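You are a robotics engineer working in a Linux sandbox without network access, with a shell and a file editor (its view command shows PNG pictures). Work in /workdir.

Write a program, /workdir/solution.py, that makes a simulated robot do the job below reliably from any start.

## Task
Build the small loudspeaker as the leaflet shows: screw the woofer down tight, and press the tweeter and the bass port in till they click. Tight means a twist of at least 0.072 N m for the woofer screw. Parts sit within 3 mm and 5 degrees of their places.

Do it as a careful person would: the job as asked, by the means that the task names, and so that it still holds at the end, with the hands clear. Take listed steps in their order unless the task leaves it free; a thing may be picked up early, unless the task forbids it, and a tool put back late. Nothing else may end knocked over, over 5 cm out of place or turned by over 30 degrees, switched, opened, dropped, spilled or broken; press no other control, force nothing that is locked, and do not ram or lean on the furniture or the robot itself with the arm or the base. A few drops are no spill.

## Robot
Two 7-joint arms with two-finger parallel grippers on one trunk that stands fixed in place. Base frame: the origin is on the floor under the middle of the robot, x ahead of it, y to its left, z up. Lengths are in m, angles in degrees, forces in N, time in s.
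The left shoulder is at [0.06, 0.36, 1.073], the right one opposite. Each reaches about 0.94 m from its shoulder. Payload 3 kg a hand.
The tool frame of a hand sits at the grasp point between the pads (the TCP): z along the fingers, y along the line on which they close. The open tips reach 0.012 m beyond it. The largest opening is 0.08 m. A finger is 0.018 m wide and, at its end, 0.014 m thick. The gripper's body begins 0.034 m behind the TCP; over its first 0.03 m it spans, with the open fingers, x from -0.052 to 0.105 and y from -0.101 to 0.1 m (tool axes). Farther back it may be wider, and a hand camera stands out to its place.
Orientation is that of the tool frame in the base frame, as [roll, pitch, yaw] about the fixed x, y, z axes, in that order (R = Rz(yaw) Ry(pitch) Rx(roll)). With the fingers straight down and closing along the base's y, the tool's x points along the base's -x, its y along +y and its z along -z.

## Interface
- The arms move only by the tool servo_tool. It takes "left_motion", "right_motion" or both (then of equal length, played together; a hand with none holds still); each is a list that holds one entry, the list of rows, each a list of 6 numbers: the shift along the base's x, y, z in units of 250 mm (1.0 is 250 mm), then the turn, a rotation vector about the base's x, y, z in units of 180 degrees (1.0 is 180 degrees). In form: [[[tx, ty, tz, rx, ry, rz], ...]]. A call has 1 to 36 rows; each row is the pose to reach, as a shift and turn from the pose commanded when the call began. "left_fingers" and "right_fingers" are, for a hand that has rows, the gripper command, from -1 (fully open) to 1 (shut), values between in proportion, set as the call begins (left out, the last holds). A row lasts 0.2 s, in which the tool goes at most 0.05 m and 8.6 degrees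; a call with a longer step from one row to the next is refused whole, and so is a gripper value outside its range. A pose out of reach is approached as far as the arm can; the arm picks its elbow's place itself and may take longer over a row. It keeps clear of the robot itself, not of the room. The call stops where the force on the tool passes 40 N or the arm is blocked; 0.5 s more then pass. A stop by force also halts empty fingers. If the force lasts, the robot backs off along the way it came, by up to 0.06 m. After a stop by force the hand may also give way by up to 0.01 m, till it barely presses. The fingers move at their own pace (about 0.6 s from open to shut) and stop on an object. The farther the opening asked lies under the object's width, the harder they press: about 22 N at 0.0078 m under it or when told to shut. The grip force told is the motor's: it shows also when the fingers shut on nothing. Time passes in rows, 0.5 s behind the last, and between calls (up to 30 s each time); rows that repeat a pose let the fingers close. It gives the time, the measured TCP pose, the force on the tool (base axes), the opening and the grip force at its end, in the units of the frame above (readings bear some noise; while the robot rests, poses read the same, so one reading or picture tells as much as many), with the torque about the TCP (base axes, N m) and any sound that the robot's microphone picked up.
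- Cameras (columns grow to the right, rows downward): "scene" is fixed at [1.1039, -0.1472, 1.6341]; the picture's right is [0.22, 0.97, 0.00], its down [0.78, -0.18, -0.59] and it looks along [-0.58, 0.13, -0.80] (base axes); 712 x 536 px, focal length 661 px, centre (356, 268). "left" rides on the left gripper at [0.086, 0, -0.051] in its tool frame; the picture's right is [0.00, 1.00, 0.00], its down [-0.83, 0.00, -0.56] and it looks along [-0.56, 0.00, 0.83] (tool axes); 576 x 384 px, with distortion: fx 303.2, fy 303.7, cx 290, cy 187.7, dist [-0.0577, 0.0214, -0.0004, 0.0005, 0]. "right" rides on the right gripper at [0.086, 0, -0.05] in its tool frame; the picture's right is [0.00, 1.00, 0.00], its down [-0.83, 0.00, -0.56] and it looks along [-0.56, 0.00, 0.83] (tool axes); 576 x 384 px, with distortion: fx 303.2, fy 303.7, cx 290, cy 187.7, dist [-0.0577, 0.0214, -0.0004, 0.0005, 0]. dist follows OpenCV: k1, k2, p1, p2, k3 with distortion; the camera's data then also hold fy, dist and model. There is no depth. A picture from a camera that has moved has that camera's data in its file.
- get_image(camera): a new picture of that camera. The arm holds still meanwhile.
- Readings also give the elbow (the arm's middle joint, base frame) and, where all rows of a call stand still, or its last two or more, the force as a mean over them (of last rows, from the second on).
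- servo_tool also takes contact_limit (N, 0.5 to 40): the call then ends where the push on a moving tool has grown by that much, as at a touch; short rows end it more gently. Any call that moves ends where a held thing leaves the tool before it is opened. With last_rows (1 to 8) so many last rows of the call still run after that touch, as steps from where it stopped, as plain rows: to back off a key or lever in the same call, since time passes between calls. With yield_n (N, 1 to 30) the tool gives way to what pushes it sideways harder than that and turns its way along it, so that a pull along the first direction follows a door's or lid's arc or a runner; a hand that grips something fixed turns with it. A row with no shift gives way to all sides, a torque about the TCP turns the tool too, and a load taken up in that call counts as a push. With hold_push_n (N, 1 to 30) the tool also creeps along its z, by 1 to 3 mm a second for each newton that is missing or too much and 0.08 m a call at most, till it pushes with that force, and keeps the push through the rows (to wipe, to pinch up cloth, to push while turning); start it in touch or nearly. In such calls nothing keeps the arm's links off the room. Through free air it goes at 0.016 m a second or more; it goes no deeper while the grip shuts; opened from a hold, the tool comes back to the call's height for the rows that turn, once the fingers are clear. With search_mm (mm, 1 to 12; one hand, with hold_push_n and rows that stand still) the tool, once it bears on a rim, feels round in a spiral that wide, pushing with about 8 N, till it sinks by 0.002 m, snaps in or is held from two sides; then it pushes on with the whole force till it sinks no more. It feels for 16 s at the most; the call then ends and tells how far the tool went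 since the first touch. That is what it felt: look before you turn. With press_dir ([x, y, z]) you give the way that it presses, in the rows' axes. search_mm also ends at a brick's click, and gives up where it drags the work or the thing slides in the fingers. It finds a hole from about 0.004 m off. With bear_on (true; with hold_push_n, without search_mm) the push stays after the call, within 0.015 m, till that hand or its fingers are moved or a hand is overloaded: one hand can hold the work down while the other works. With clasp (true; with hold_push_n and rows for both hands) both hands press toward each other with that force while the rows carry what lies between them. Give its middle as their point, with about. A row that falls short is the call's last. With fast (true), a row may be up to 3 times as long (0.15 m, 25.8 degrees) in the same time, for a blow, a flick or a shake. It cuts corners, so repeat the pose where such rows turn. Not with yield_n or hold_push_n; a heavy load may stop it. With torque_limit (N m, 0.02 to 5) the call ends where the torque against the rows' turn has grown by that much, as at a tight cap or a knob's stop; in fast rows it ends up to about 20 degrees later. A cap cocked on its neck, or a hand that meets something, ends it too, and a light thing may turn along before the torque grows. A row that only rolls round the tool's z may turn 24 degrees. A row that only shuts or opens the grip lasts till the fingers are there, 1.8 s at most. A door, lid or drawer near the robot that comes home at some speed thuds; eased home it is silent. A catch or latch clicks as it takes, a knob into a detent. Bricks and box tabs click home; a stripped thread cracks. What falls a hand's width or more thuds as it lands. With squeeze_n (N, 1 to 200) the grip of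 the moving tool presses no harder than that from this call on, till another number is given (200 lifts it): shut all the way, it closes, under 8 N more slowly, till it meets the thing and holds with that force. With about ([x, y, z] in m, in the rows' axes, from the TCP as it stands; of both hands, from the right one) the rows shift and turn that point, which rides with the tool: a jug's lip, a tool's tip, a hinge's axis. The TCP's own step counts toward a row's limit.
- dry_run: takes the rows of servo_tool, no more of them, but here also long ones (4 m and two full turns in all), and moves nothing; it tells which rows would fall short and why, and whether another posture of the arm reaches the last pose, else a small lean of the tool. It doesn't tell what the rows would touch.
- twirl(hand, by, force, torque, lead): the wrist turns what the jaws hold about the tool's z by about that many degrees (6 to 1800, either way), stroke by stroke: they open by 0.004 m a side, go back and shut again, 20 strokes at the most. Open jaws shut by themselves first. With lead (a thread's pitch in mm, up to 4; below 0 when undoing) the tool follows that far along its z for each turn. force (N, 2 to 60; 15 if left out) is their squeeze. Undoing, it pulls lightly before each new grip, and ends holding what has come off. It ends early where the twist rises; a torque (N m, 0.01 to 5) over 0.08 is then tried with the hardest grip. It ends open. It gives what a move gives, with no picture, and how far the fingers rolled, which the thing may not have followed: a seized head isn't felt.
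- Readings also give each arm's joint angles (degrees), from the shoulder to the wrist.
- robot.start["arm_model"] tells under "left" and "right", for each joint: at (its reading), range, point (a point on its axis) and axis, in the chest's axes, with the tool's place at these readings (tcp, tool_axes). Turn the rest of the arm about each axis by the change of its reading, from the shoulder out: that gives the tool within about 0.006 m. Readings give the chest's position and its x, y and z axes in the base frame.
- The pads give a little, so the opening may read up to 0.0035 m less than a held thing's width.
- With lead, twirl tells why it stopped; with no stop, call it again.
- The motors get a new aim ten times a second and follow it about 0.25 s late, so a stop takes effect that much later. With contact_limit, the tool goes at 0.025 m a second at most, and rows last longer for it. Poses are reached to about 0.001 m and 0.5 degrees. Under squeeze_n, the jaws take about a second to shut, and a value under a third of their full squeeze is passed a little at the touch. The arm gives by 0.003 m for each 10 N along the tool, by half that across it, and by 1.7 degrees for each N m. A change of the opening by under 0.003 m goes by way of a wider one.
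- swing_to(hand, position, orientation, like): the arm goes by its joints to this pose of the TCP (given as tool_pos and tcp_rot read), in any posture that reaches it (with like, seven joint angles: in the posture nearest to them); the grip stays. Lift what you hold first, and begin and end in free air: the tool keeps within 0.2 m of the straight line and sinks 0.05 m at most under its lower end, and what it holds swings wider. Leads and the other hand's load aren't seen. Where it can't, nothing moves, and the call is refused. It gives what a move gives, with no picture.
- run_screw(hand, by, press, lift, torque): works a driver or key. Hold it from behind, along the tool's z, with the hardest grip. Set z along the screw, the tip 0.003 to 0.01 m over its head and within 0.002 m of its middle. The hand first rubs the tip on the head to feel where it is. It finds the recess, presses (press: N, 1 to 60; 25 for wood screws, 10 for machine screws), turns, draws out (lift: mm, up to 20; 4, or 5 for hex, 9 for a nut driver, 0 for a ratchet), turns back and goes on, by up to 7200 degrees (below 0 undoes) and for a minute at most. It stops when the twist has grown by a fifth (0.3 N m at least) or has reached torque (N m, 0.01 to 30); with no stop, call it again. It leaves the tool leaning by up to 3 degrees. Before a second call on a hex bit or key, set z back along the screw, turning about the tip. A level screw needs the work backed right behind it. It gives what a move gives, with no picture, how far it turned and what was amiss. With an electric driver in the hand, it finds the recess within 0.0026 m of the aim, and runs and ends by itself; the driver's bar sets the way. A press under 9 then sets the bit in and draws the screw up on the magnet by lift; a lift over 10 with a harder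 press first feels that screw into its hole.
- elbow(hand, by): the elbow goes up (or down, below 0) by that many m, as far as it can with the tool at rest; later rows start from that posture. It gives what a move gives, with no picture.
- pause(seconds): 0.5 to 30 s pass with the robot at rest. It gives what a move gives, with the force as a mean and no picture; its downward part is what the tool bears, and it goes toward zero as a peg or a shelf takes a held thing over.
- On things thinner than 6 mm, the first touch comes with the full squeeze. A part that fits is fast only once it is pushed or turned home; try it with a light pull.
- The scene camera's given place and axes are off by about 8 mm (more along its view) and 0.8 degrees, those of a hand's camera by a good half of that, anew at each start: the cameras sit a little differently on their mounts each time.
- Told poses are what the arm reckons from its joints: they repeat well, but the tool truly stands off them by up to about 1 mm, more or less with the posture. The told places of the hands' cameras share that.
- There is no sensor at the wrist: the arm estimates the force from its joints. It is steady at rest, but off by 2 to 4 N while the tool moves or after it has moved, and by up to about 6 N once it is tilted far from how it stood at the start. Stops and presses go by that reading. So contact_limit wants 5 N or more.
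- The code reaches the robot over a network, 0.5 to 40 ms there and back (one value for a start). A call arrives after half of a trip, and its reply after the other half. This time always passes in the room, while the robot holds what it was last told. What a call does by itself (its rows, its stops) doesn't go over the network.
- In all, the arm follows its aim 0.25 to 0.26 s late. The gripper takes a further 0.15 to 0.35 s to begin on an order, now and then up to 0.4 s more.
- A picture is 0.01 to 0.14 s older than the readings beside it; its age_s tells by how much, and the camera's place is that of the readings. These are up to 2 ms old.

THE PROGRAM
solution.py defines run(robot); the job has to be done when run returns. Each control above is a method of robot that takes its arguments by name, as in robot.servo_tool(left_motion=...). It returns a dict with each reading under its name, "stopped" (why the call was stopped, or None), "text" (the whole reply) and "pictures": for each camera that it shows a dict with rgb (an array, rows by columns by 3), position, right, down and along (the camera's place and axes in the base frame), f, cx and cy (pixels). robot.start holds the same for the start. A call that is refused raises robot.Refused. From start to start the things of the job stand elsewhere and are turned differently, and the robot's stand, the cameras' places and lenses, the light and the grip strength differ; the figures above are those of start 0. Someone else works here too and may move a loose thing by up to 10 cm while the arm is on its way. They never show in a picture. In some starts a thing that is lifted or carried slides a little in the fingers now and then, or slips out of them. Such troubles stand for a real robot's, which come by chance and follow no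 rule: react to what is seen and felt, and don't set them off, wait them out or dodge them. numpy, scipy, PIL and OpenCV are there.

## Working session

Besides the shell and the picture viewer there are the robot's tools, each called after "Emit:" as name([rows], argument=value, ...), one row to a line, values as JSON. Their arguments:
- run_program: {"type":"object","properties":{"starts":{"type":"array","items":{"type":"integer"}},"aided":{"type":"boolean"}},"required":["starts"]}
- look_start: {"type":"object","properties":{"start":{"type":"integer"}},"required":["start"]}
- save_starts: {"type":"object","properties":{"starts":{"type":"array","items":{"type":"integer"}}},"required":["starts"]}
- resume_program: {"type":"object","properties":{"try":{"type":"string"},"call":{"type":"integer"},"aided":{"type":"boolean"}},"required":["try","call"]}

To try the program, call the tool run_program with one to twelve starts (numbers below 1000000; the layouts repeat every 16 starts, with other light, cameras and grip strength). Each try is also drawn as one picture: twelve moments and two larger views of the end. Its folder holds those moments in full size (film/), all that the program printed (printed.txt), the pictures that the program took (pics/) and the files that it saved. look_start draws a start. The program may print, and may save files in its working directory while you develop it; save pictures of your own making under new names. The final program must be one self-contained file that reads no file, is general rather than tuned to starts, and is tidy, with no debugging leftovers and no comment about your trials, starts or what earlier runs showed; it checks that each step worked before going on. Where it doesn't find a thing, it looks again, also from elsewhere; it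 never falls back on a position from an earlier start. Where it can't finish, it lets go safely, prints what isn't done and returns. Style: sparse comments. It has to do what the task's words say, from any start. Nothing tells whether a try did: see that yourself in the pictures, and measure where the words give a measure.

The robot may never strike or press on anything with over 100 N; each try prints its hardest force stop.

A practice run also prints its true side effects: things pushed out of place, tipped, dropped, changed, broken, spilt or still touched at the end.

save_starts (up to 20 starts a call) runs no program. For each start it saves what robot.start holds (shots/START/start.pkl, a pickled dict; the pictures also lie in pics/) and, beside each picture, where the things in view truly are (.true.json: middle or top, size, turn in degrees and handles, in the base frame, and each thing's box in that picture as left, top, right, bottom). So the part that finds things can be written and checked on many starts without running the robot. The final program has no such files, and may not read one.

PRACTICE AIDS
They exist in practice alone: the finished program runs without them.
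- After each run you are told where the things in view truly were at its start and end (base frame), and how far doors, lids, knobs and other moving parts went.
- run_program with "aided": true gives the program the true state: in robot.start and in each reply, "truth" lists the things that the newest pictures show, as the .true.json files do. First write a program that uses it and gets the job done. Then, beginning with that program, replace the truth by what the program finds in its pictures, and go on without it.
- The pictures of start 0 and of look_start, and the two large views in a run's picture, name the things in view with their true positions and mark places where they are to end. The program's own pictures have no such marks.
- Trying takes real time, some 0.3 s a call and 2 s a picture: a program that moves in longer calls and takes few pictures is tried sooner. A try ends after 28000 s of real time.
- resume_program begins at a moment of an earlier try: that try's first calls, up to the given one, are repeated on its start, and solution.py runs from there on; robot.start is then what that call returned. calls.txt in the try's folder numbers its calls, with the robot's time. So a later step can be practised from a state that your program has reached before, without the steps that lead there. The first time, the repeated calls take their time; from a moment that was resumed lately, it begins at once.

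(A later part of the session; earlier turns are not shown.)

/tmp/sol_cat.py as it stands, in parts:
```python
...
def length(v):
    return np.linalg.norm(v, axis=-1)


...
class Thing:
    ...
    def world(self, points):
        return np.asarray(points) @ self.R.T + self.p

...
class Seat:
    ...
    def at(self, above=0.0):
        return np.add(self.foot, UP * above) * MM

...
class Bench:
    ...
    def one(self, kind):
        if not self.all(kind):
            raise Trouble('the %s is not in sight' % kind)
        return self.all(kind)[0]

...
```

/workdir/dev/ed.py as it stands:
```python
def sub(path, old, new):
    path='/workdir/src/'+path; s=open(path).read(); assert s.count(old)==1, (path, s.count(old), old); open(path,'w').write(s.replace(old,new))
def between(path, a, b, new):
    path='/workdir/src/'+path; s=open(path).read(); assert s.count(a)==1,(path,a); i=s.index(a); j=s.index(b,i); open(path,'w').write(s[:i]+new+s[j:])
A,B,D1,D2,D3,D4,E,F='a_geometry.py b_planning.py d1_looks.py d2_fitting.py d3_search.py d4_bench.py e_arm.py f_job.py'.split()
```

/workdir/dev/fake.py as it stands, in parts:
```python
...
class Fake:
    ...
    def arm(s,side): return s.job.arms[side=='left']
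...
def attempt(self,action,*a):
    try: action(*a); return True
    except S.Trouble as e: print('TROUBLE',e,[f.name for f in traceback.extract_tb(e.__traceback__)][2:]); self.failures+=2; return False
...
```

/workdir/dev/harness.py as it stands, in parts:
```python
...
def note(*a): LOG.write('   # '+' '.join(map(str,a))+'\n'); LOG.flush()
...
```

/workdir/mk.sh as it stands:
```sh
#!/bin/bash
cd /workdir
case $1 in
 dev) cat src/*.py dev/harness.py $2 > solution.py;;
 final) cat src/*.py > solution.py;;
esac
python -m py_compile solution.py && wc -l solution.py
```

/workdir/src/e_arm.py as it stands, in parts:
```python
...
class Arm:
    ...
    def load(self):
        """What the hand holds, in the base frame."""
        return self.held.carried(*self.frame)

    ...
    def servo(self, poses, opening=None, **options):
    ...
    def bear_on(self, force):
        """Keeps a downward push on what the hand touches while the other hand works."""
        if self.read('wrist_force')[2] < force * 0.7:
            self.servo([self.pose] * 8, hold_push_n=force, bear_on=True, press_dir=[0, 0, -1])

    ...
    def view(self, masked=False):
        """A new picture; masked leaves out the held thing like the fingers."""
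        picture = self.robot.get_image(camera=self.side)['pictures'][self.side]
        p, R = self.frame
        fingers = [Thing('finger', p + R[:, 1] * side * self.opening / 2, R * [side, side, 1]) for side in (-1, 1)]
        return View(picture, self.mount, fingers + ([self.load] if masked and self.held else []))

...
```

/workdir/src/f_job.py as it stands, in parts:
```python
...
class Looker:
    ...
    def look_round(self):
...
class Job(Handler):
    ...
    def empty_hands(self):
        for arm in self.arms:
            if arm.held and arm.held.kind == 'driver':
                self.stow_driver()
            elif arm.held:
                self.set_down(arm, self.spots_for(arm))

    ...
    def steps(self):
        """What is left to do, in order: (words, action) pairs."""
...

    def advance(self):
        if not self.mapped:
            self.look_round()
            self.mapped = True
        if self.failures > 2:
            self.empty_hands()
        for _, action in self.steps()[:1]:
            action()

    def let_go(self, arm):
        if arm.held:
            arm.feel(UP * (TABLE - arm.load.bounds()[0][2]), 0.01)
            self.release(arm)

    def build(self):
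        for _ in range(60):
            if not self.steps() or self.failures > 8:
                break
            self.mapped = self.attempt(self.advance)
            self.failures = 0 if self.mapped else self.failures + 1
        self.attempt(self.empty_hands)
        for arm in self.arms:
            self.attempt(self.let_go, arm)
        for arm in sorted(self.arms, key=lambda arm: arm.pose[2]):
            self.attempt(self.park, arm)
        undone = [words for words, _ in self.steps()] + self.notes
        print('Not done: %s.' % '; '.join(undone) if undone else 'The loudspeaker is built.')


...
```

```bash
cd /workdir && cat dev/tr.py; python - <<'E'
import pickle
for n in range(100,128):
    d=pickle.load(open('/workdir/runs/076_start210/p%03d.pkl'%n,'rb'))
    t=[(x['centre'],x.get('tilt')) for x in d['last'].get('truth',[]) if x['name']=='bass port']
    b=[(t_[1][:2]*1000).round().tolist() for t_ in d['state']['things'] if t_[0]=='port']
    print(n,d['call'],d['tag'],t,b)
E
sed -n '410,480p' runs/076_start210/log.txt | cut -c1-250
```

```text
import sys,pickle,glob
run=sys.argv[1]; names=sys.argv[2:]; last={}
for f in sorted(glob.glob('/workdir/runs/%s/p*.pkl'%run)):
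    d=pickle.load(open(f,'rb'))
    for n in names:
        ts=[(x['centre'],x['yaw'],x.get('tilt',0)) for x in d['last'].get('truth',[]) if x['name']==n or (n.endswith('*') and x['name'].startswith(n[:-1]))]
        if ts and ts!=last.get(n): print(f[-8:-4],d['call'],d['side'][0],d['tag'][:40],n[:8],ts); last[n]=ts
100 330 close_views<clear_doubts<look_round [([0.458, -0.108, 0.762], 0)] [[457.0, -107.0]]
101 334 close_views<clear_doubts<look_round [([0.458, -0.108, 0.762], 0)] [[457.0, -107.0]]
102 336 grasp<take<fetch<fit [([0.458, -0.108, 0.762], 0)] [[457.0, -107.0]]
103 347 view_about<survey<look_round [([0.458, -0.108, 0.762], 0)] [[457.0, -107.0]]
104 349 view_about<survey<look_round [([0.458, -0.108, 0.762], 0)] [[457.0, -107.0]]
105 351 view_about<survey<look_round [([0.458, -0.108, 0.762], 0)] [[457.0, -107.0]]
106 353 view_about<survey<look_round [([0.458, -0.108, 0.762], 0)] [[457.0, -107.0]]
107 355 view_about<survey<look_round [([0.458, -0.108, 0.762], 0)] [[457.0, -107.0]]
108 359 view_about<survey<look_round [([0.458, -0.108, 0.762], 0)] [[457.0, -107.0]]
109 361 view_about<survey<look_round [([0.458, -0.108, 0.762], 0)] [[457.0, -107.0]]
110 363 view_about<survey<look_round [([0.458, -0.108, 0.762], 0)] [[457.0, -107.0]]
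111 365 view_about<survey<look_round [([0.458, -0.108, 0.762], 0)] [[457.0, -107.0]]
112 369 close_views<clear_doubts<look_round [([0.458, -0.108, 0.762], 0)] [[457.0, -107.0]]
113 373 close_views<clear_doubts<look_round [([0.458, -0.108, 0.762], 0)] [[457.0, -107.0]]
114 378 close_views<clear_doubts<look_round [([0.458, -0.108, 0.762], 0)] [[457.0, -107.0]]
115 381 close_views<clear_doubts<look_round [([0.458, -0.108, 0.762], 0)] [[457.0, -107.0]]
116 387 close_views<clear_doubts<look_round [([0.458, -0.108, 0.762], 0)] [[457.0, -107.0]]
117 389 close_views<clear_doubts<look_round [([0.458, -0.108, 0.762], 0)] [[457.0, -107.0]]
118 391 close_views<clear_doubts<look_round [([0.458, -0.108, 0.762], 0)] [[457.0, -107.0]]
119 395 close_views<clear_doubts<look_round [([0.458, -0.108, 0.762], 0)] [[457.0, -107.0]]
120 398 close_views<clear_doubts<look_round [([0.458, -0.108, 0.762], 0)] [[457.0, -107.0]]
121 400 close_views<clear_doubts<look_round [([0.458, -0.108, 0.762], 0)] [[457.0, -107.0]]
122 402 close_views<clear_doubts<look_round [([0.458, -0.108, 0.762], 0)] [[457.0, -107.0]]
123 404 close_views<clear_doubts<look_round [([0.458, -0.108, 0.762], 0)] [[457.0, -107.0]]
124 406 close_views<clear_doubts<look_round [([0.416, -0.017, 0.746], 85)] [[457.0, -107.0]]
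125 409 close_views<clear_doubts<look_round [([0.416, -0.017, 0.746], 85)] [[457.0, -107.0]]
126 420 comb<fit [([0.416, -0.017, 0.746], 85)] [[457.0, -107.0]]
127 426 comb<fit [([0.416, -0.017, 0.746], 85)] [[457.0, -107.0]]
346 t819.5 r move<follow_route<travel<reach<view_about<survey<look_round [0.5234, -0.02, 1.1432] [-179.9, -19.9, -179.9] w0.01 F[-0.9, 1.0, -0.5] q[13, 15, 22, 88, 6, 95, 35] 
347 pic 103 right view_about<survey<look_round
348 t821.1 r move<follow_route<travel<reach<view_about<survey<look_round [0.482, -0.1044, 1.0699] [179.6, -15.0, -165.1] w0.01 F[-1.2, 1.2, 1.2] q[9, -1, 20, 117, 4, 78, 13] 
349 pic 104 right view_about<survey<look_round
350 t824.7 r move<follow_route<travel<reach<view_about<survey<look_round [0.5756, -0.1179, 1.0639] [-179.6, -20.2, -90.1] w0.01 F[0.5, 0.7, 0.0] q[10, 11, 23, 106, -22, 76, -50] 
351 pic 105 right view_about<survey<look_round
352 t827.7 r move<follow_route<travel<reach<view_about<survey<look_round [0.6581, -0.1217, 1.049] [179.7, -35.1, -29.7] w0.01 F[-0.4, 0.3, 0.1] q[6, 11, 22, 114, -49, 46, -91] 
353 pic 106 right view_about<survey<look_round
354 t829.8 r move<follow_route<travel<reach<view_about<survey<look_round [0.7246, -0.0316, 1.0465] [-180.0, -42.0, -0.2] w0.01 F[1.2, 0.3, 1.6] q[5, 25, 25, 101, -63, 30, -106] 
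355 pic 107 right view_about<survey<look_round
356 t836.0 r move<follow_route<park<travel<reach<view_about<survey<look_round [0.5125, -0.3336, 1.1782] [-179.7, -5.4, -156.1] w0.01 F[0.2, 0.4, 0.2] q[-8, -17, 10, 120, 1, 82, -22] 
357 t837.5 r move<follow_route<park<travel<reach<view_about<survey<look_round [0.4795, -0.3803, 1.2008] [179.7, 0.0, 179.8] w0.01 F[0.0, 0.9, 0.7] q[-12, -26, 8, 125, 4, 80, -6] 
358 t840.6 l move<follow_route<travel<reach<view_about<survey<look_round [0.4829, 0.0804, 1.07] [-179.8, -15.2, 165.1] w0.01 F[-0.5, -1.4, 0.3] q[14, 2, 18, 114, 4, 78, 16] 
359 pic 108 left view_about<survey<look_round
360 t844.8 l move<follow_route<travel<reach<view_about<survey<look_round [0.5742, 0.0938, 1.0638] [-179.9, -20.1, 90.2] w0.01 F[0.1, 0.7, 0.2] q[14, 13, 21, 103, -21, 78, -48] 
361 pic 109 left view_about<survey<look_round
362 t847.8 l move<follow_route<travel<reach<view_about<survey<look_round [0.658, 0.0969, 1.0488] [179.8, -35.0, 29.9] w0.01 F[1.6, 0.6, 0.1] q[10, 13, 20, 111, -49, 48, -90] 
363 pic 110 left view_about<survey<look_round
364 t849.8 l move<follow_route<travel<reach<view_about<survey<look_round [0.7244, 0.0082, 1.046] [-179.7, -41.8, -0.3] w0.01 F[1.2, 1.4, 0.7] q[11, 26, 21, 98, -60, 31, -107] 
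365 pic 111 left view_about<survey<look_round
   # search port 9 [(np.float64(0.83), [457.0, -107.0, 730.0], 0)]
   # search tweeter 9 [(np.float64(0.82), [415.0, 198.0, 730.0], 0)]
   # search screw 9 [(np.float64(0.34), [828.0, -105.0, 750.0], 180), (np.float64(0.33), [731.0, 70.0, 732.0], 81), (np.float64(0.3), [522.0, -46.0, 850.0], 180), (np.float64(0.26), [659.0, -5.0, 732.0], 81), (np.float64(0.26), [542.0, -73.0, 832.0],
   # map [('cabinet', [555.0, -12.0]), ('leaflet', [573.0, 267.0]), ('stand', [602.0, 176.0]), ('driver', [599.0, 174.0]), ('block', [715.0, -27.0]), ('rack', [936.0, -13.0]), ('hand driver', [630.0, -84.0]), ('wall', [0.0, 510.0]), ('port', [457.0, 
366 t878.4 l move<follow_route<park<travel<reach<close_views<clear_doubts<look_round [0.5305, 0.2698, 1.2569] [179.9, -5.6, 156.1] w0.01 F[1.0, 1.1, -0.9] q[2, -10, 8, 102, 0, 94, -14] 
367 t880.4 l move<follow_route<park<travel<reach<close_views<clear_doubts<look_round [0.4998, 0.3097, 1.2898] [180.0, 0.0, -179.8] w0.01 F[0.7, -0.4, 0.1] q[-2, -19, 6, 107, 2, 92, 5] 
368 t884.1 r move<follow_route<travel<reach<close_views<clear_doubts<look_round [0.8194, -0.1059, 0.8061] [-179.6, 24.8, 179.9] w0.01 F[-0.9, 0.4, 2.1] q[14, 58, 6, 77, -30, 25, 41] 
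369 pic 112 right close_views<clear_doubts<look_round
370 t885.7 r move<follow_route<travel<reach<close_views<clear_doubts<look_round [0.8189, -0.1055, 0.8513] [-179.6, 24.9, -180.0] w0.01 F[0.9, -0.4, 0.9] q[13, 52, 8, 80, -29, 28, 40] 
371 t891.6 r move<follow_route<travel<reach<close_views<clear_doubts<look_round [0.7952, -0.1052, 0.8526] [179.8, -18.3, -23.9] w0.01 F[-0.3, -0.4, -0.7] q[-2, 57, 34, 75, -54, 51, -107] 
372 t893.7 r move<follow_route<travel<reach<close_views<clear_doubts<look_round [0.79, -0.1054, 0.7916] [-179.9, -24.9, 0.0] w0.01 F[0.5, 0.9, 1.7] q[-6, 61, 32, 82, -67, 32, -119] 
373 pic 113 right close_views<clear_doubts<look_round
374 t900.5 r move<follow_route<park<travel<reach<close_views<clear_doubts<look_round [0.5124, -0.3517, 1.1572] [-179.8, -2.5, -161.5] w0.01 F[-1.2, 0.6, 0.7] q[-30, -20, 27, 124, 8, 76, -25] 
375 t901.8 r move<follow_route<park<travel<reach<close_views<clear_doubts<look_round [0.4793, -0.3809, 1.2006] [179.7, 0.2, 179.9] w0.01 F[0.5, 0.5, 0.2] q[-33, -28, 24, 125, 12, 81, -13] 
376 t903.6 r swing_home<park<travel<reach<close_views<clear_doubts<look_round [0.4806, -0.3797, 1.1998] [179.9, 0.0, 180.0] w0.01 F[-0.5, 0.1, 1.4] q[-1, -25, -1, 126, 0, 80, -2] 
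377 t908.3 l move<follow_route<travel<reach<close_views<clear_doubts<look_round [0.7523, 0.0615, 0.7927] [179.9, -4.9, 179.9] w0.01 F[0.0, 0.5, 0.7] q[16, 62, 11, 62, -9, 61, 26] 
378 pic 114 left close_views<clear_doubts<look_round
379 t915.3 l move<follow_route<travel<reach<close_views<clear_doubts<look_round [0.7267, 0.0629, 0.794] [-179.9, 2.9, 17.6] w0.01 F[-0.5, -1.4, 0.8] q[-2, 62, 37, 75, -37, 58, -122] 
380 t917.2 l move<follow_route<travel<reach<close_views<clear_doubts<look_round [0.7195, 0.0636, 0.7945] [179.9, 5.0, -20.1] w0.01 F[-0.1, -0.1, -0.5] q[-4, 64, 41, 73, -41, 63, -157] 
381 pic 115 left close_views<clear_doubts<look_round
382 t919.6 l move<follow_route<park<travel<reach<close_views<clear_doubts<look_round [0.7201, 0.0635, 0.8385] [179.9, 5.0, -19.9] w0.01 F[0.2, 0.8, 0.8] q[-5, 60, 44, 74, -41, 67, -157] 
383 t925.6 l move<follow_route<park<travel<reach<close_views<clear_doubts<look_round [0.5408, 0.2643, 1.2061] [180.0, 1.3, 142.6] w0.01 F[0.6, -0.8, -0.1] q[-37, -19, 41, 114, 13, 80, -37] 
384 t928.0 l move<follow_route<park<travel<reach<close_views<clear_doubts<look_round [0.5008, 0.3093, 1.2894] [-179.9, -0.4, 179.9] w0.01 F[1.2, -1.4, 0.3] q[-45, -26, 38, 106, 16, 95, -8] 
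385 t930.2 l swing_home<park<travel<reach<close_views<clear_doubts<look_round [0.5001, 0.3098, 1.2903] [-179.9, 0.2, 179.9] w0.01 F[-0.6, -0.1, 0.5] q[2, -19, 3, 107, 1, 92, 5] 
386 t933.5 r move<follow_route<travel<reach<close_views<clear_doubts<look_round [0.5414, -0.045, 0.9023] [-179.7, -5.1, -179.9] w0.01 F[-1.3, 0.6, 0.8] q[16, 20, 18, 118, -5, 47, 36] 
387 pic 116 right close_views<clear_doubts<look_round
388 t938.6 r move<follow_route<travel<reach<close_views<clear_doubts<look_round [0.5125, -0.0292, 0.902] [179.6, -4.9, -60.0] w0.01 F[-0.2, 0.2, 0.1] q[5, 19, 33, 123, -23, 43, -67] 
389 pic 117 right close_views<clear_doubts<look_round
390 t943.0 r move<follow_route<travel<reach<close_views<clear_doubts<look_round [0.6464, -0.005, 0.7957] [-179.9, 15.0, 0.0] w0.01 F[-0.9, 1.0, 1.4] q[3, 60, 37, 77, -27, 66, -138] 
391 pic 118 right close_views<clear_doubts<look_round
392 t944.7 r move<follow_route<travel<reach<close_views<clear_doubts<look_round [0.6462, -0.0052, 0.8408] [-179.9, 14.9, 0.0] w0.01 F[-1.5, 2.0, 0.4] q[2, 55, 38, 78, -25, 70, -138] 
393 t950.6 r move<follow_route<travel<reach<close_views<clear_doubts<look_round [0.6676, -0.0047, 0.8407] [-179.8, -11.7, -161.8] w0.01 F[-1.3, 1.0, -1.7] q[25, 51, 7, 74, -3, 67, 13] 
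394 t952.4 r move<follow_route<travel<reach<close_views<clear_doubts<look_round [0.6706, -0.0061, 0.8104] [179.8, -15.3, -179.5] w0.01 F[-1.3, 0.5, -0.5] q[25, 55, 6, 70, 3, 68, 26] 
395 pic 119 right close_views<clear_doubts<look_round
396 t954.2 r move<follow_route<travel<reach<close_views<clear_doubts<look_round [0.6706, -0.0062, 0.8262] [179.8, -15.3, -179.6] w0.01 F[-1.8, 1.2, -0.4] q[24, 54, 6, 70, 3, 69, 27] 
397 t955.7 r move<follow_route<travel<reach<close_views<clear_doubts<look_round [0.5726, -0.0714, 0.891] [179.9, -4.9, 179.8] w0.01 F[-0.5, 1.5, -0.9] q[24, 22, 4, 115, 1, 46, 28] 
398 pic 120 right close_views<clear_doubts<look_round
399 t960.8 r move<follow_route<travel<reach<close_views<clear_doubts<look_round [0.541, -0.052, 0.8921] [-179.9, -5.1, -59.9] w0.01 F[-0.1, -0.9, 0.8] q[13, 20, 21, 122, -19, 41, -73] 
400 pic 121 right close_views<clear_doubts<look_round
401 t964.0 r move<follow_route<travel<reach<close_views<clear_doubts<look_round [0.5918, 0.0421, 0.9023] [179.9, -5.1, -100.2] w0.01 F[0.0, 0.7, 0.0] q[25, 34, 15, 95, -14, 56, -34] 
402 pic 122 right close_views<clear_doubts<look_round
403 t969.1 r move<follow_route<travel<reach<close_views<clear_doubts<look_round [0.6035, 0.0082, 0.9031] [180.0, -5.0, 140.2] w0.01 F[-0.7, 0.7, 0.1] q[35, 30, -2, 101, 7, 50, 68] 
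404 pic 123 right close_views<clear_doubts<look_round
405 t971.8 r move<follow_route<travel<reach<close_views<clear_doubts<look_round [0.4558, -0.0858, 0.8498] [180.0, -4.7, 140.3] w0.01 F[-0.9, 0.7, 1.2] q[35, 13, -1, 140, 10, 29, 66] 
406 pic 124 right close_views<clear_doubts<look_round
407 t978.0 r move<follow_route<travel<reach<close_views<clear_doubts<look_round [0.451, -0.0878, 0.8497] [-179.7, -12.5, -56.7] w0.01 F[-1.0, 0.3, -0.2] q[24, 13, 12, 140, -30, 31, -61] 
408 t981.0 r move<follow_route<travel<reach<close_views<clear_doubts<look_round [0.45, -0.0889, 0.8493] [179.8, -14.9, 0.1] w0.01 F[-1.0, 1.4, 0.4] q[17, 12, 14, 146, -47, 14, -105] 
409 pic 125 right close_views<clear_doubts<look_round
410 t982.5 r move<follow_route<travel<reach<approach<grasp<take<fetch<fit [0.4502, -0.0893, 0.8669] [179.8, -14.8, -0.1] w0.01 F[-0.1, 0.8, 1.4] q[15, 8, 17, 147, -41, 16, -110] 
411 t987.1 r move<follow_route<travel<reach<approach<grasp<take<fetch<fit [0.7349, 0.0521, 0.778] [-179.8, 4.8, -89.4] w0.0189 F[-0.2, -0.7, 1.6] q[25, 69, 10, 54, -6, 56, -59] 
412 t989.2 r feel<grasp<take<fetch<fit [0.7347, 0.0511, 0.7535] [-179.9, 4.7, -89.4] w0.0189 F[-0.4, 1.5, 1.2] q[26, 72, 10, 51, -6, 55, -59] 
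```

```bash
cd /workdir/dev && cat > tw2.py <<'E'
import glob,re,sys,os,numpy as np
rows=[]
for r in sorted(glob.glob('/workdir/runs/0[5-9]*')):
    if not os.path.exists(r+'/log.txt'): continue
    ys=[];fl=[]
    for l in open(r+'/log.txt'):
        m=re.match(r'\d+ t\S+ [lr] (feel<)?run_down\S* \[(.*?)\] \[(.*?)\]',l)
        if m:
            y=float(m[3].split(',')[2])
            if m[1]: ys=[y]; fl=[]
            else: ys.append(y); fl.append('T' if 'touch' in l else 'K' if 'passed its' in l else '.')
        if l.startswith('   # run_down') and ys:
            d=(np.array(ys[1:])-ys[0]+180)%360-180
            rows.append((d.max(),r[-12:],l.strip()[11:],' '.join('%s%.1f'%x for x in zip(fl,d)))); ys=[]
print(len(rows),np.percentile([x[0] for x in rows],[0,2,5,10,25,50,75]))
for x in sorted(rows)[:25]: print(*x[1:])
E
python tw2.py
```

```text
179 [0.   0.1  0.19 0.28 0.6  0.8  1.1 ]
068_start116 True sunk 10.0 .0.0 .0.0 .0.0 T0.0 .0.0 T0.0
071_start127 True sunk 9.9 .0.0 .0.0 T-0.3 .-0.2 T0.0
s/054_start7 True sunk 9.0 .0.0 .0.0 T0.0 .0.0 T0.0
071_start121 True sunk 10.5 .0.0 .0.0 .0.1 T0.0 .0.0 T0.0
076_start202 True sunk 9.5 .0.0 .0.0 T0.0 .0.1 T0.0
076_start213 True sunk 8.1 .0.0 .0.0 .0.0 T-0.3 .-0.3 K0.1
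s/054_start2 True sunk 11.2 .0.0 .0.0 .0.1 T0.0 .0.1 T0.1 .0.1 T0.1
076_start206 True sunk 9.1 .0.1 .0.0 T0.1 .0.1 T0.0
076_start213 True sunk 8.3 .0.0 .0.0 T0.1 .0.1 T0.0
062_start102 True sunk 9.8 .0.0 .0.0 T0.2 .0.2 T0.0 .0.0 T0.2
062_start109 True sunk 8.6 .0.0 .0.0 .0.0 T0.1 .0.2 T0.1
068_start104 True sunk 8.1 .0.0 .0.0 .0.2 T0.1 .0.1 T0.2
068_start116 True sunk 8.8 .0.0 .0.0 .0.0 T0.2 .0.2 T0.1
071_start125 True sunk 9.9 .0.0 .0.0 T0.0 .0.0 T0.2
062_start105 True sunk 9.8 .0.0 .0.0 T0.0 .0.0 T0.2
062_start108 True sunk 9.5 .-0.1 .0.0 .0.0 T0.1 .0.2 T0.1
062_start110 True sunk 9.3 .0.1 .0.1 .0.1 T0.2 .0.2 T0.1
071_start122 True sunk 8.3 .0.0 .0.0 .0.1 T0.0 .0.0 T0.2
068_start111 True sunk 8.5 .0.0 .0.0 T-0.1 .0.3 T0.2
076_start200 True sunk 9.2 .0.0 .0.0 T-0.1 .0.0 T-0.1 .-0.1 T0.3
076_start208 True sunk 8.6 .0.0 .0.0 .0.0 T0.1 .0.1 T0.3
062_start109 True sunk 7.9 .0.0 .0.1 T0.1 .0.1 T0.3
076_start202 True sunk 9.3 .0.0 T0.3 .0.3 T0.2
s/054_start4 True sunk 8.0 .0.0 .0.0 T0.1 .0.1 T0.3
068_start113 True sunk 9.2 .0.1 .0.1 .-0.2 T-0.1 .0.0 T0.4 .0.4 T0.4
```

```bash
cd /workdir && grep -rn "run_screw" --include=*.py . | grep -v "^./runs" | cut -c1-260 | head; grep -rl "run_screw" runs/*/calls.txt | head -20; grep -h -i "turned\|amiss\|clutch" $(grep -rl "run_screw" runs/*/calls.txt | sed 's/calls.txt/printed.txt/') | cut -c1-420 | head -20
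```

```text
./dev/e4c.py:5:    o=b.upd(robot.run_screw(hand=h,by=360,press=5,lift=20)); said(o); b.show(h,'picked'); b.pic(h,'d_pick'); b.pic('right','d_pick_s'); near(b.last,H)
./dev/e4g.py:7:    o=b.upd(robot.run_screw(hand=h,by=3600,press=20,lift=4,torque=0.2)); brief(b,h,'driven'); b.pic('right','d_pick_s'); near(b.last,H)
./dev/e3.py:8:    o=b.upd(robot.run_screw(hand=h,by=360,press=5,lift=20)); said(o); b.show(h,'picked'); b.pic(h,'d_pick'); b.pic('right','d_pick_s'); near(b.last,S)
./dev/e4d.py:12:    o=b.upd(robot.run_screw(hand=h,by=3600,press=15,lift=4,torque=0.1)); said(o); b.show(h,'driven'); b.pic(h,'d_pick'); b.pic('right','d_pick_s'); near(b.last,H)
./dev/e6.py:11:    o=b.upd(robot.run_screw(hand=h,by=0.0+720,press=7,lift=15,torque=0.1)); brief(b,h,'picked'); b.pic('scene'); near(b.last,S)
./dev/e4f.py:5:    o=b.upd(robot.run_screw(hand=h,by=7200,press=12,lift=0,torque=0.15)); brief(b,h,'driven'); b.pic('right','d_pick_s'); near(b.last,H)
runs/006_start0/calls.txt
runs/009_start0/calls.txt
runs/012_start1/calls.txt
runs/013_start1/calls.txt
runs/017_start1/calls.txt
runs/018_start1/calls.txt
runs/020_start2/calls.txt
   >> ['turned: 0.0', 'stopped: the bit has found no recess']
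   >> ['turned: 0.0', 'stopped: the bit has found no recess']
   >> ['turned: 0.0', 'stopped: the bit has found no recess']
   >> ['stops so far: 1, the hardest at 40 N', 'stopped: the force on the tool passed its limit at 40 N (the readings are from after the stop); the commanded pose is now the measured one', 'turned: 0.0']
driven t 76.3 [0.5851, -0.0438, 1.0276] [179.8, 0.2, 160.7] F [1.4, 0.7, -2.6] T [0.02, 0.25, 0.16] ['stops so far: 1, the hardest at 40 N', 'stopped: the force on the tool passed its limit at 40 N (the readings are from after the stop); the commanded pose is now the meas', 'turned: 0.0']
driven t 78.3 [0.5848, -0.0429, 1.0391] [179.8, 0.9, 120.0] F [1.7, 0.6, -4.5] T [-0.05, 0.23, 0.25] ['stops so far: 1, the hardest at 40 N', 'stopped: the force on the tool passed its limit at 40 N (the readings are from after the stop); the commanded pose is now the meas', 'turned: 0.0']
picked t 112.0 [0.6021, -0.1314, 0.9447] [-179.8, -0.1, -125.3] F [-0.3, 0.9, -3.8] T [-0.1, -0.11, 0.01] ['turned: 0.0', 'stopped: the bit has found no recess']
```

```bash
cd /workdir/dev && cat > e_tmp.py <<'E'
from ed import *
between(F,"    def advance(self):","    def let_go(",'''    def advance(self, choice):
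        if not self.mapped:
            self.look_round()
            self.mapped = True
        if self.failures > 2:
            self.empty_hands()
        for _, action in choice()[:1]:
            action()

    def work(self, choice, patience):
        """Does the steps of a choice one by one; after a setback it looks at everything anew."""
        self.failures = 0
        for _ in range(60):
            if not choice() or self.failures > patience:
                break
            self.mapped = self.attempt(self.advance, choice)
            self.failures = 0 if self.mapped else self.failures + 1

''')
sub(F,'''        for _ in range(60):
            if not self.steps() or self.failures > 8:
                break
            self.mapped = self.attempt(self.advance)
            self.failures = 0 if self.mapped else self.failures + 1
        self.attempt(self.empty_hands)
''','''        self.work(self.steps, 8)
        self.work(lambda: [step for step in self.steps() if step[0].endswith('back')], 1)
        self.attempt(self.empty_hands)
''')
E
python e_tmp.py; cd ..; cat /tmp/stop6.py; cat > /tmp/re.py <<'E'
STOP_AFTER=6
_d,_rd=Job.drive,Job.run_down
HARD=[0]
def run_down2(j,arm,head):
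    r=_rd(j,arm,head)
    if HARD[0] and r:
        for _ in range(2):
            if j.helper: j.helper.bear_on(16)
            arm.servo([arm.pose]*14,hold_push_n=20)
    return r
def drive2(j,arm,seat):
    _d(j,arm,seat)
    if not j.helper: return
    def yaw():
        arm.view(); p=j.bench.one('cabinet').world(seat.at(10))
        c=[x for x in REC.truth if x['name']=='woofer screw']
        x=min(c,key=lambda x:length(np.array(x['centre'])-p)); return x['yaw'],x['centre'][2]
    a=yaw(); HARD[0]=1; note('SECOND')
    try: _d(j,arm,seat)
    finally: HARD[0]=0
    print('RE',a,yaw())
Job.drive,Job.run_down=drive2,run_down2
E
./mk.sh dev /tmp/re.py; cd dev; python fake.py 3 5 | cut -c1-400
```

```text
STOP_AFTER=6
2346 solution.py
== 3 l:woof [-71, 0, 0] l:scre [3, 0, 0] r:scre [190, -10, 0] l:scre [-135, 15, 0] r:scre [-2, 15, 0] l:driv [-17, 0, 0] STEADY right [-87.  65.   0.] [-10.  30.  26. 128.  82.  52.  28.] l:twee [-79, 10, 0] r:port [3, 0, 0] The loudspeaker is built.
   calls 185 time 11 {}
== 5 r:woof [136, 0, 0] l:scre [88, 25, 0] l:driv [-16, 0, 0] l:scre [-133, 25, 0] l:port [25, 10, 0] l:scre [-188, 35, 0] l:cabi [1, 0, 0] l:scre [88, 15, 0] l:cabi [1, 0, 0] l:driv [-16, 0, 0] l:driv [-16, 0, 0] STEADY right [-89.  65.  -0.] [  5.  35.  22. 118.  91.  47.  31.] r:twee [-12, -5, 0] l:port [-30, 10, 0] The loudspeaker is built.
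   calls 233 time 17 {}
```

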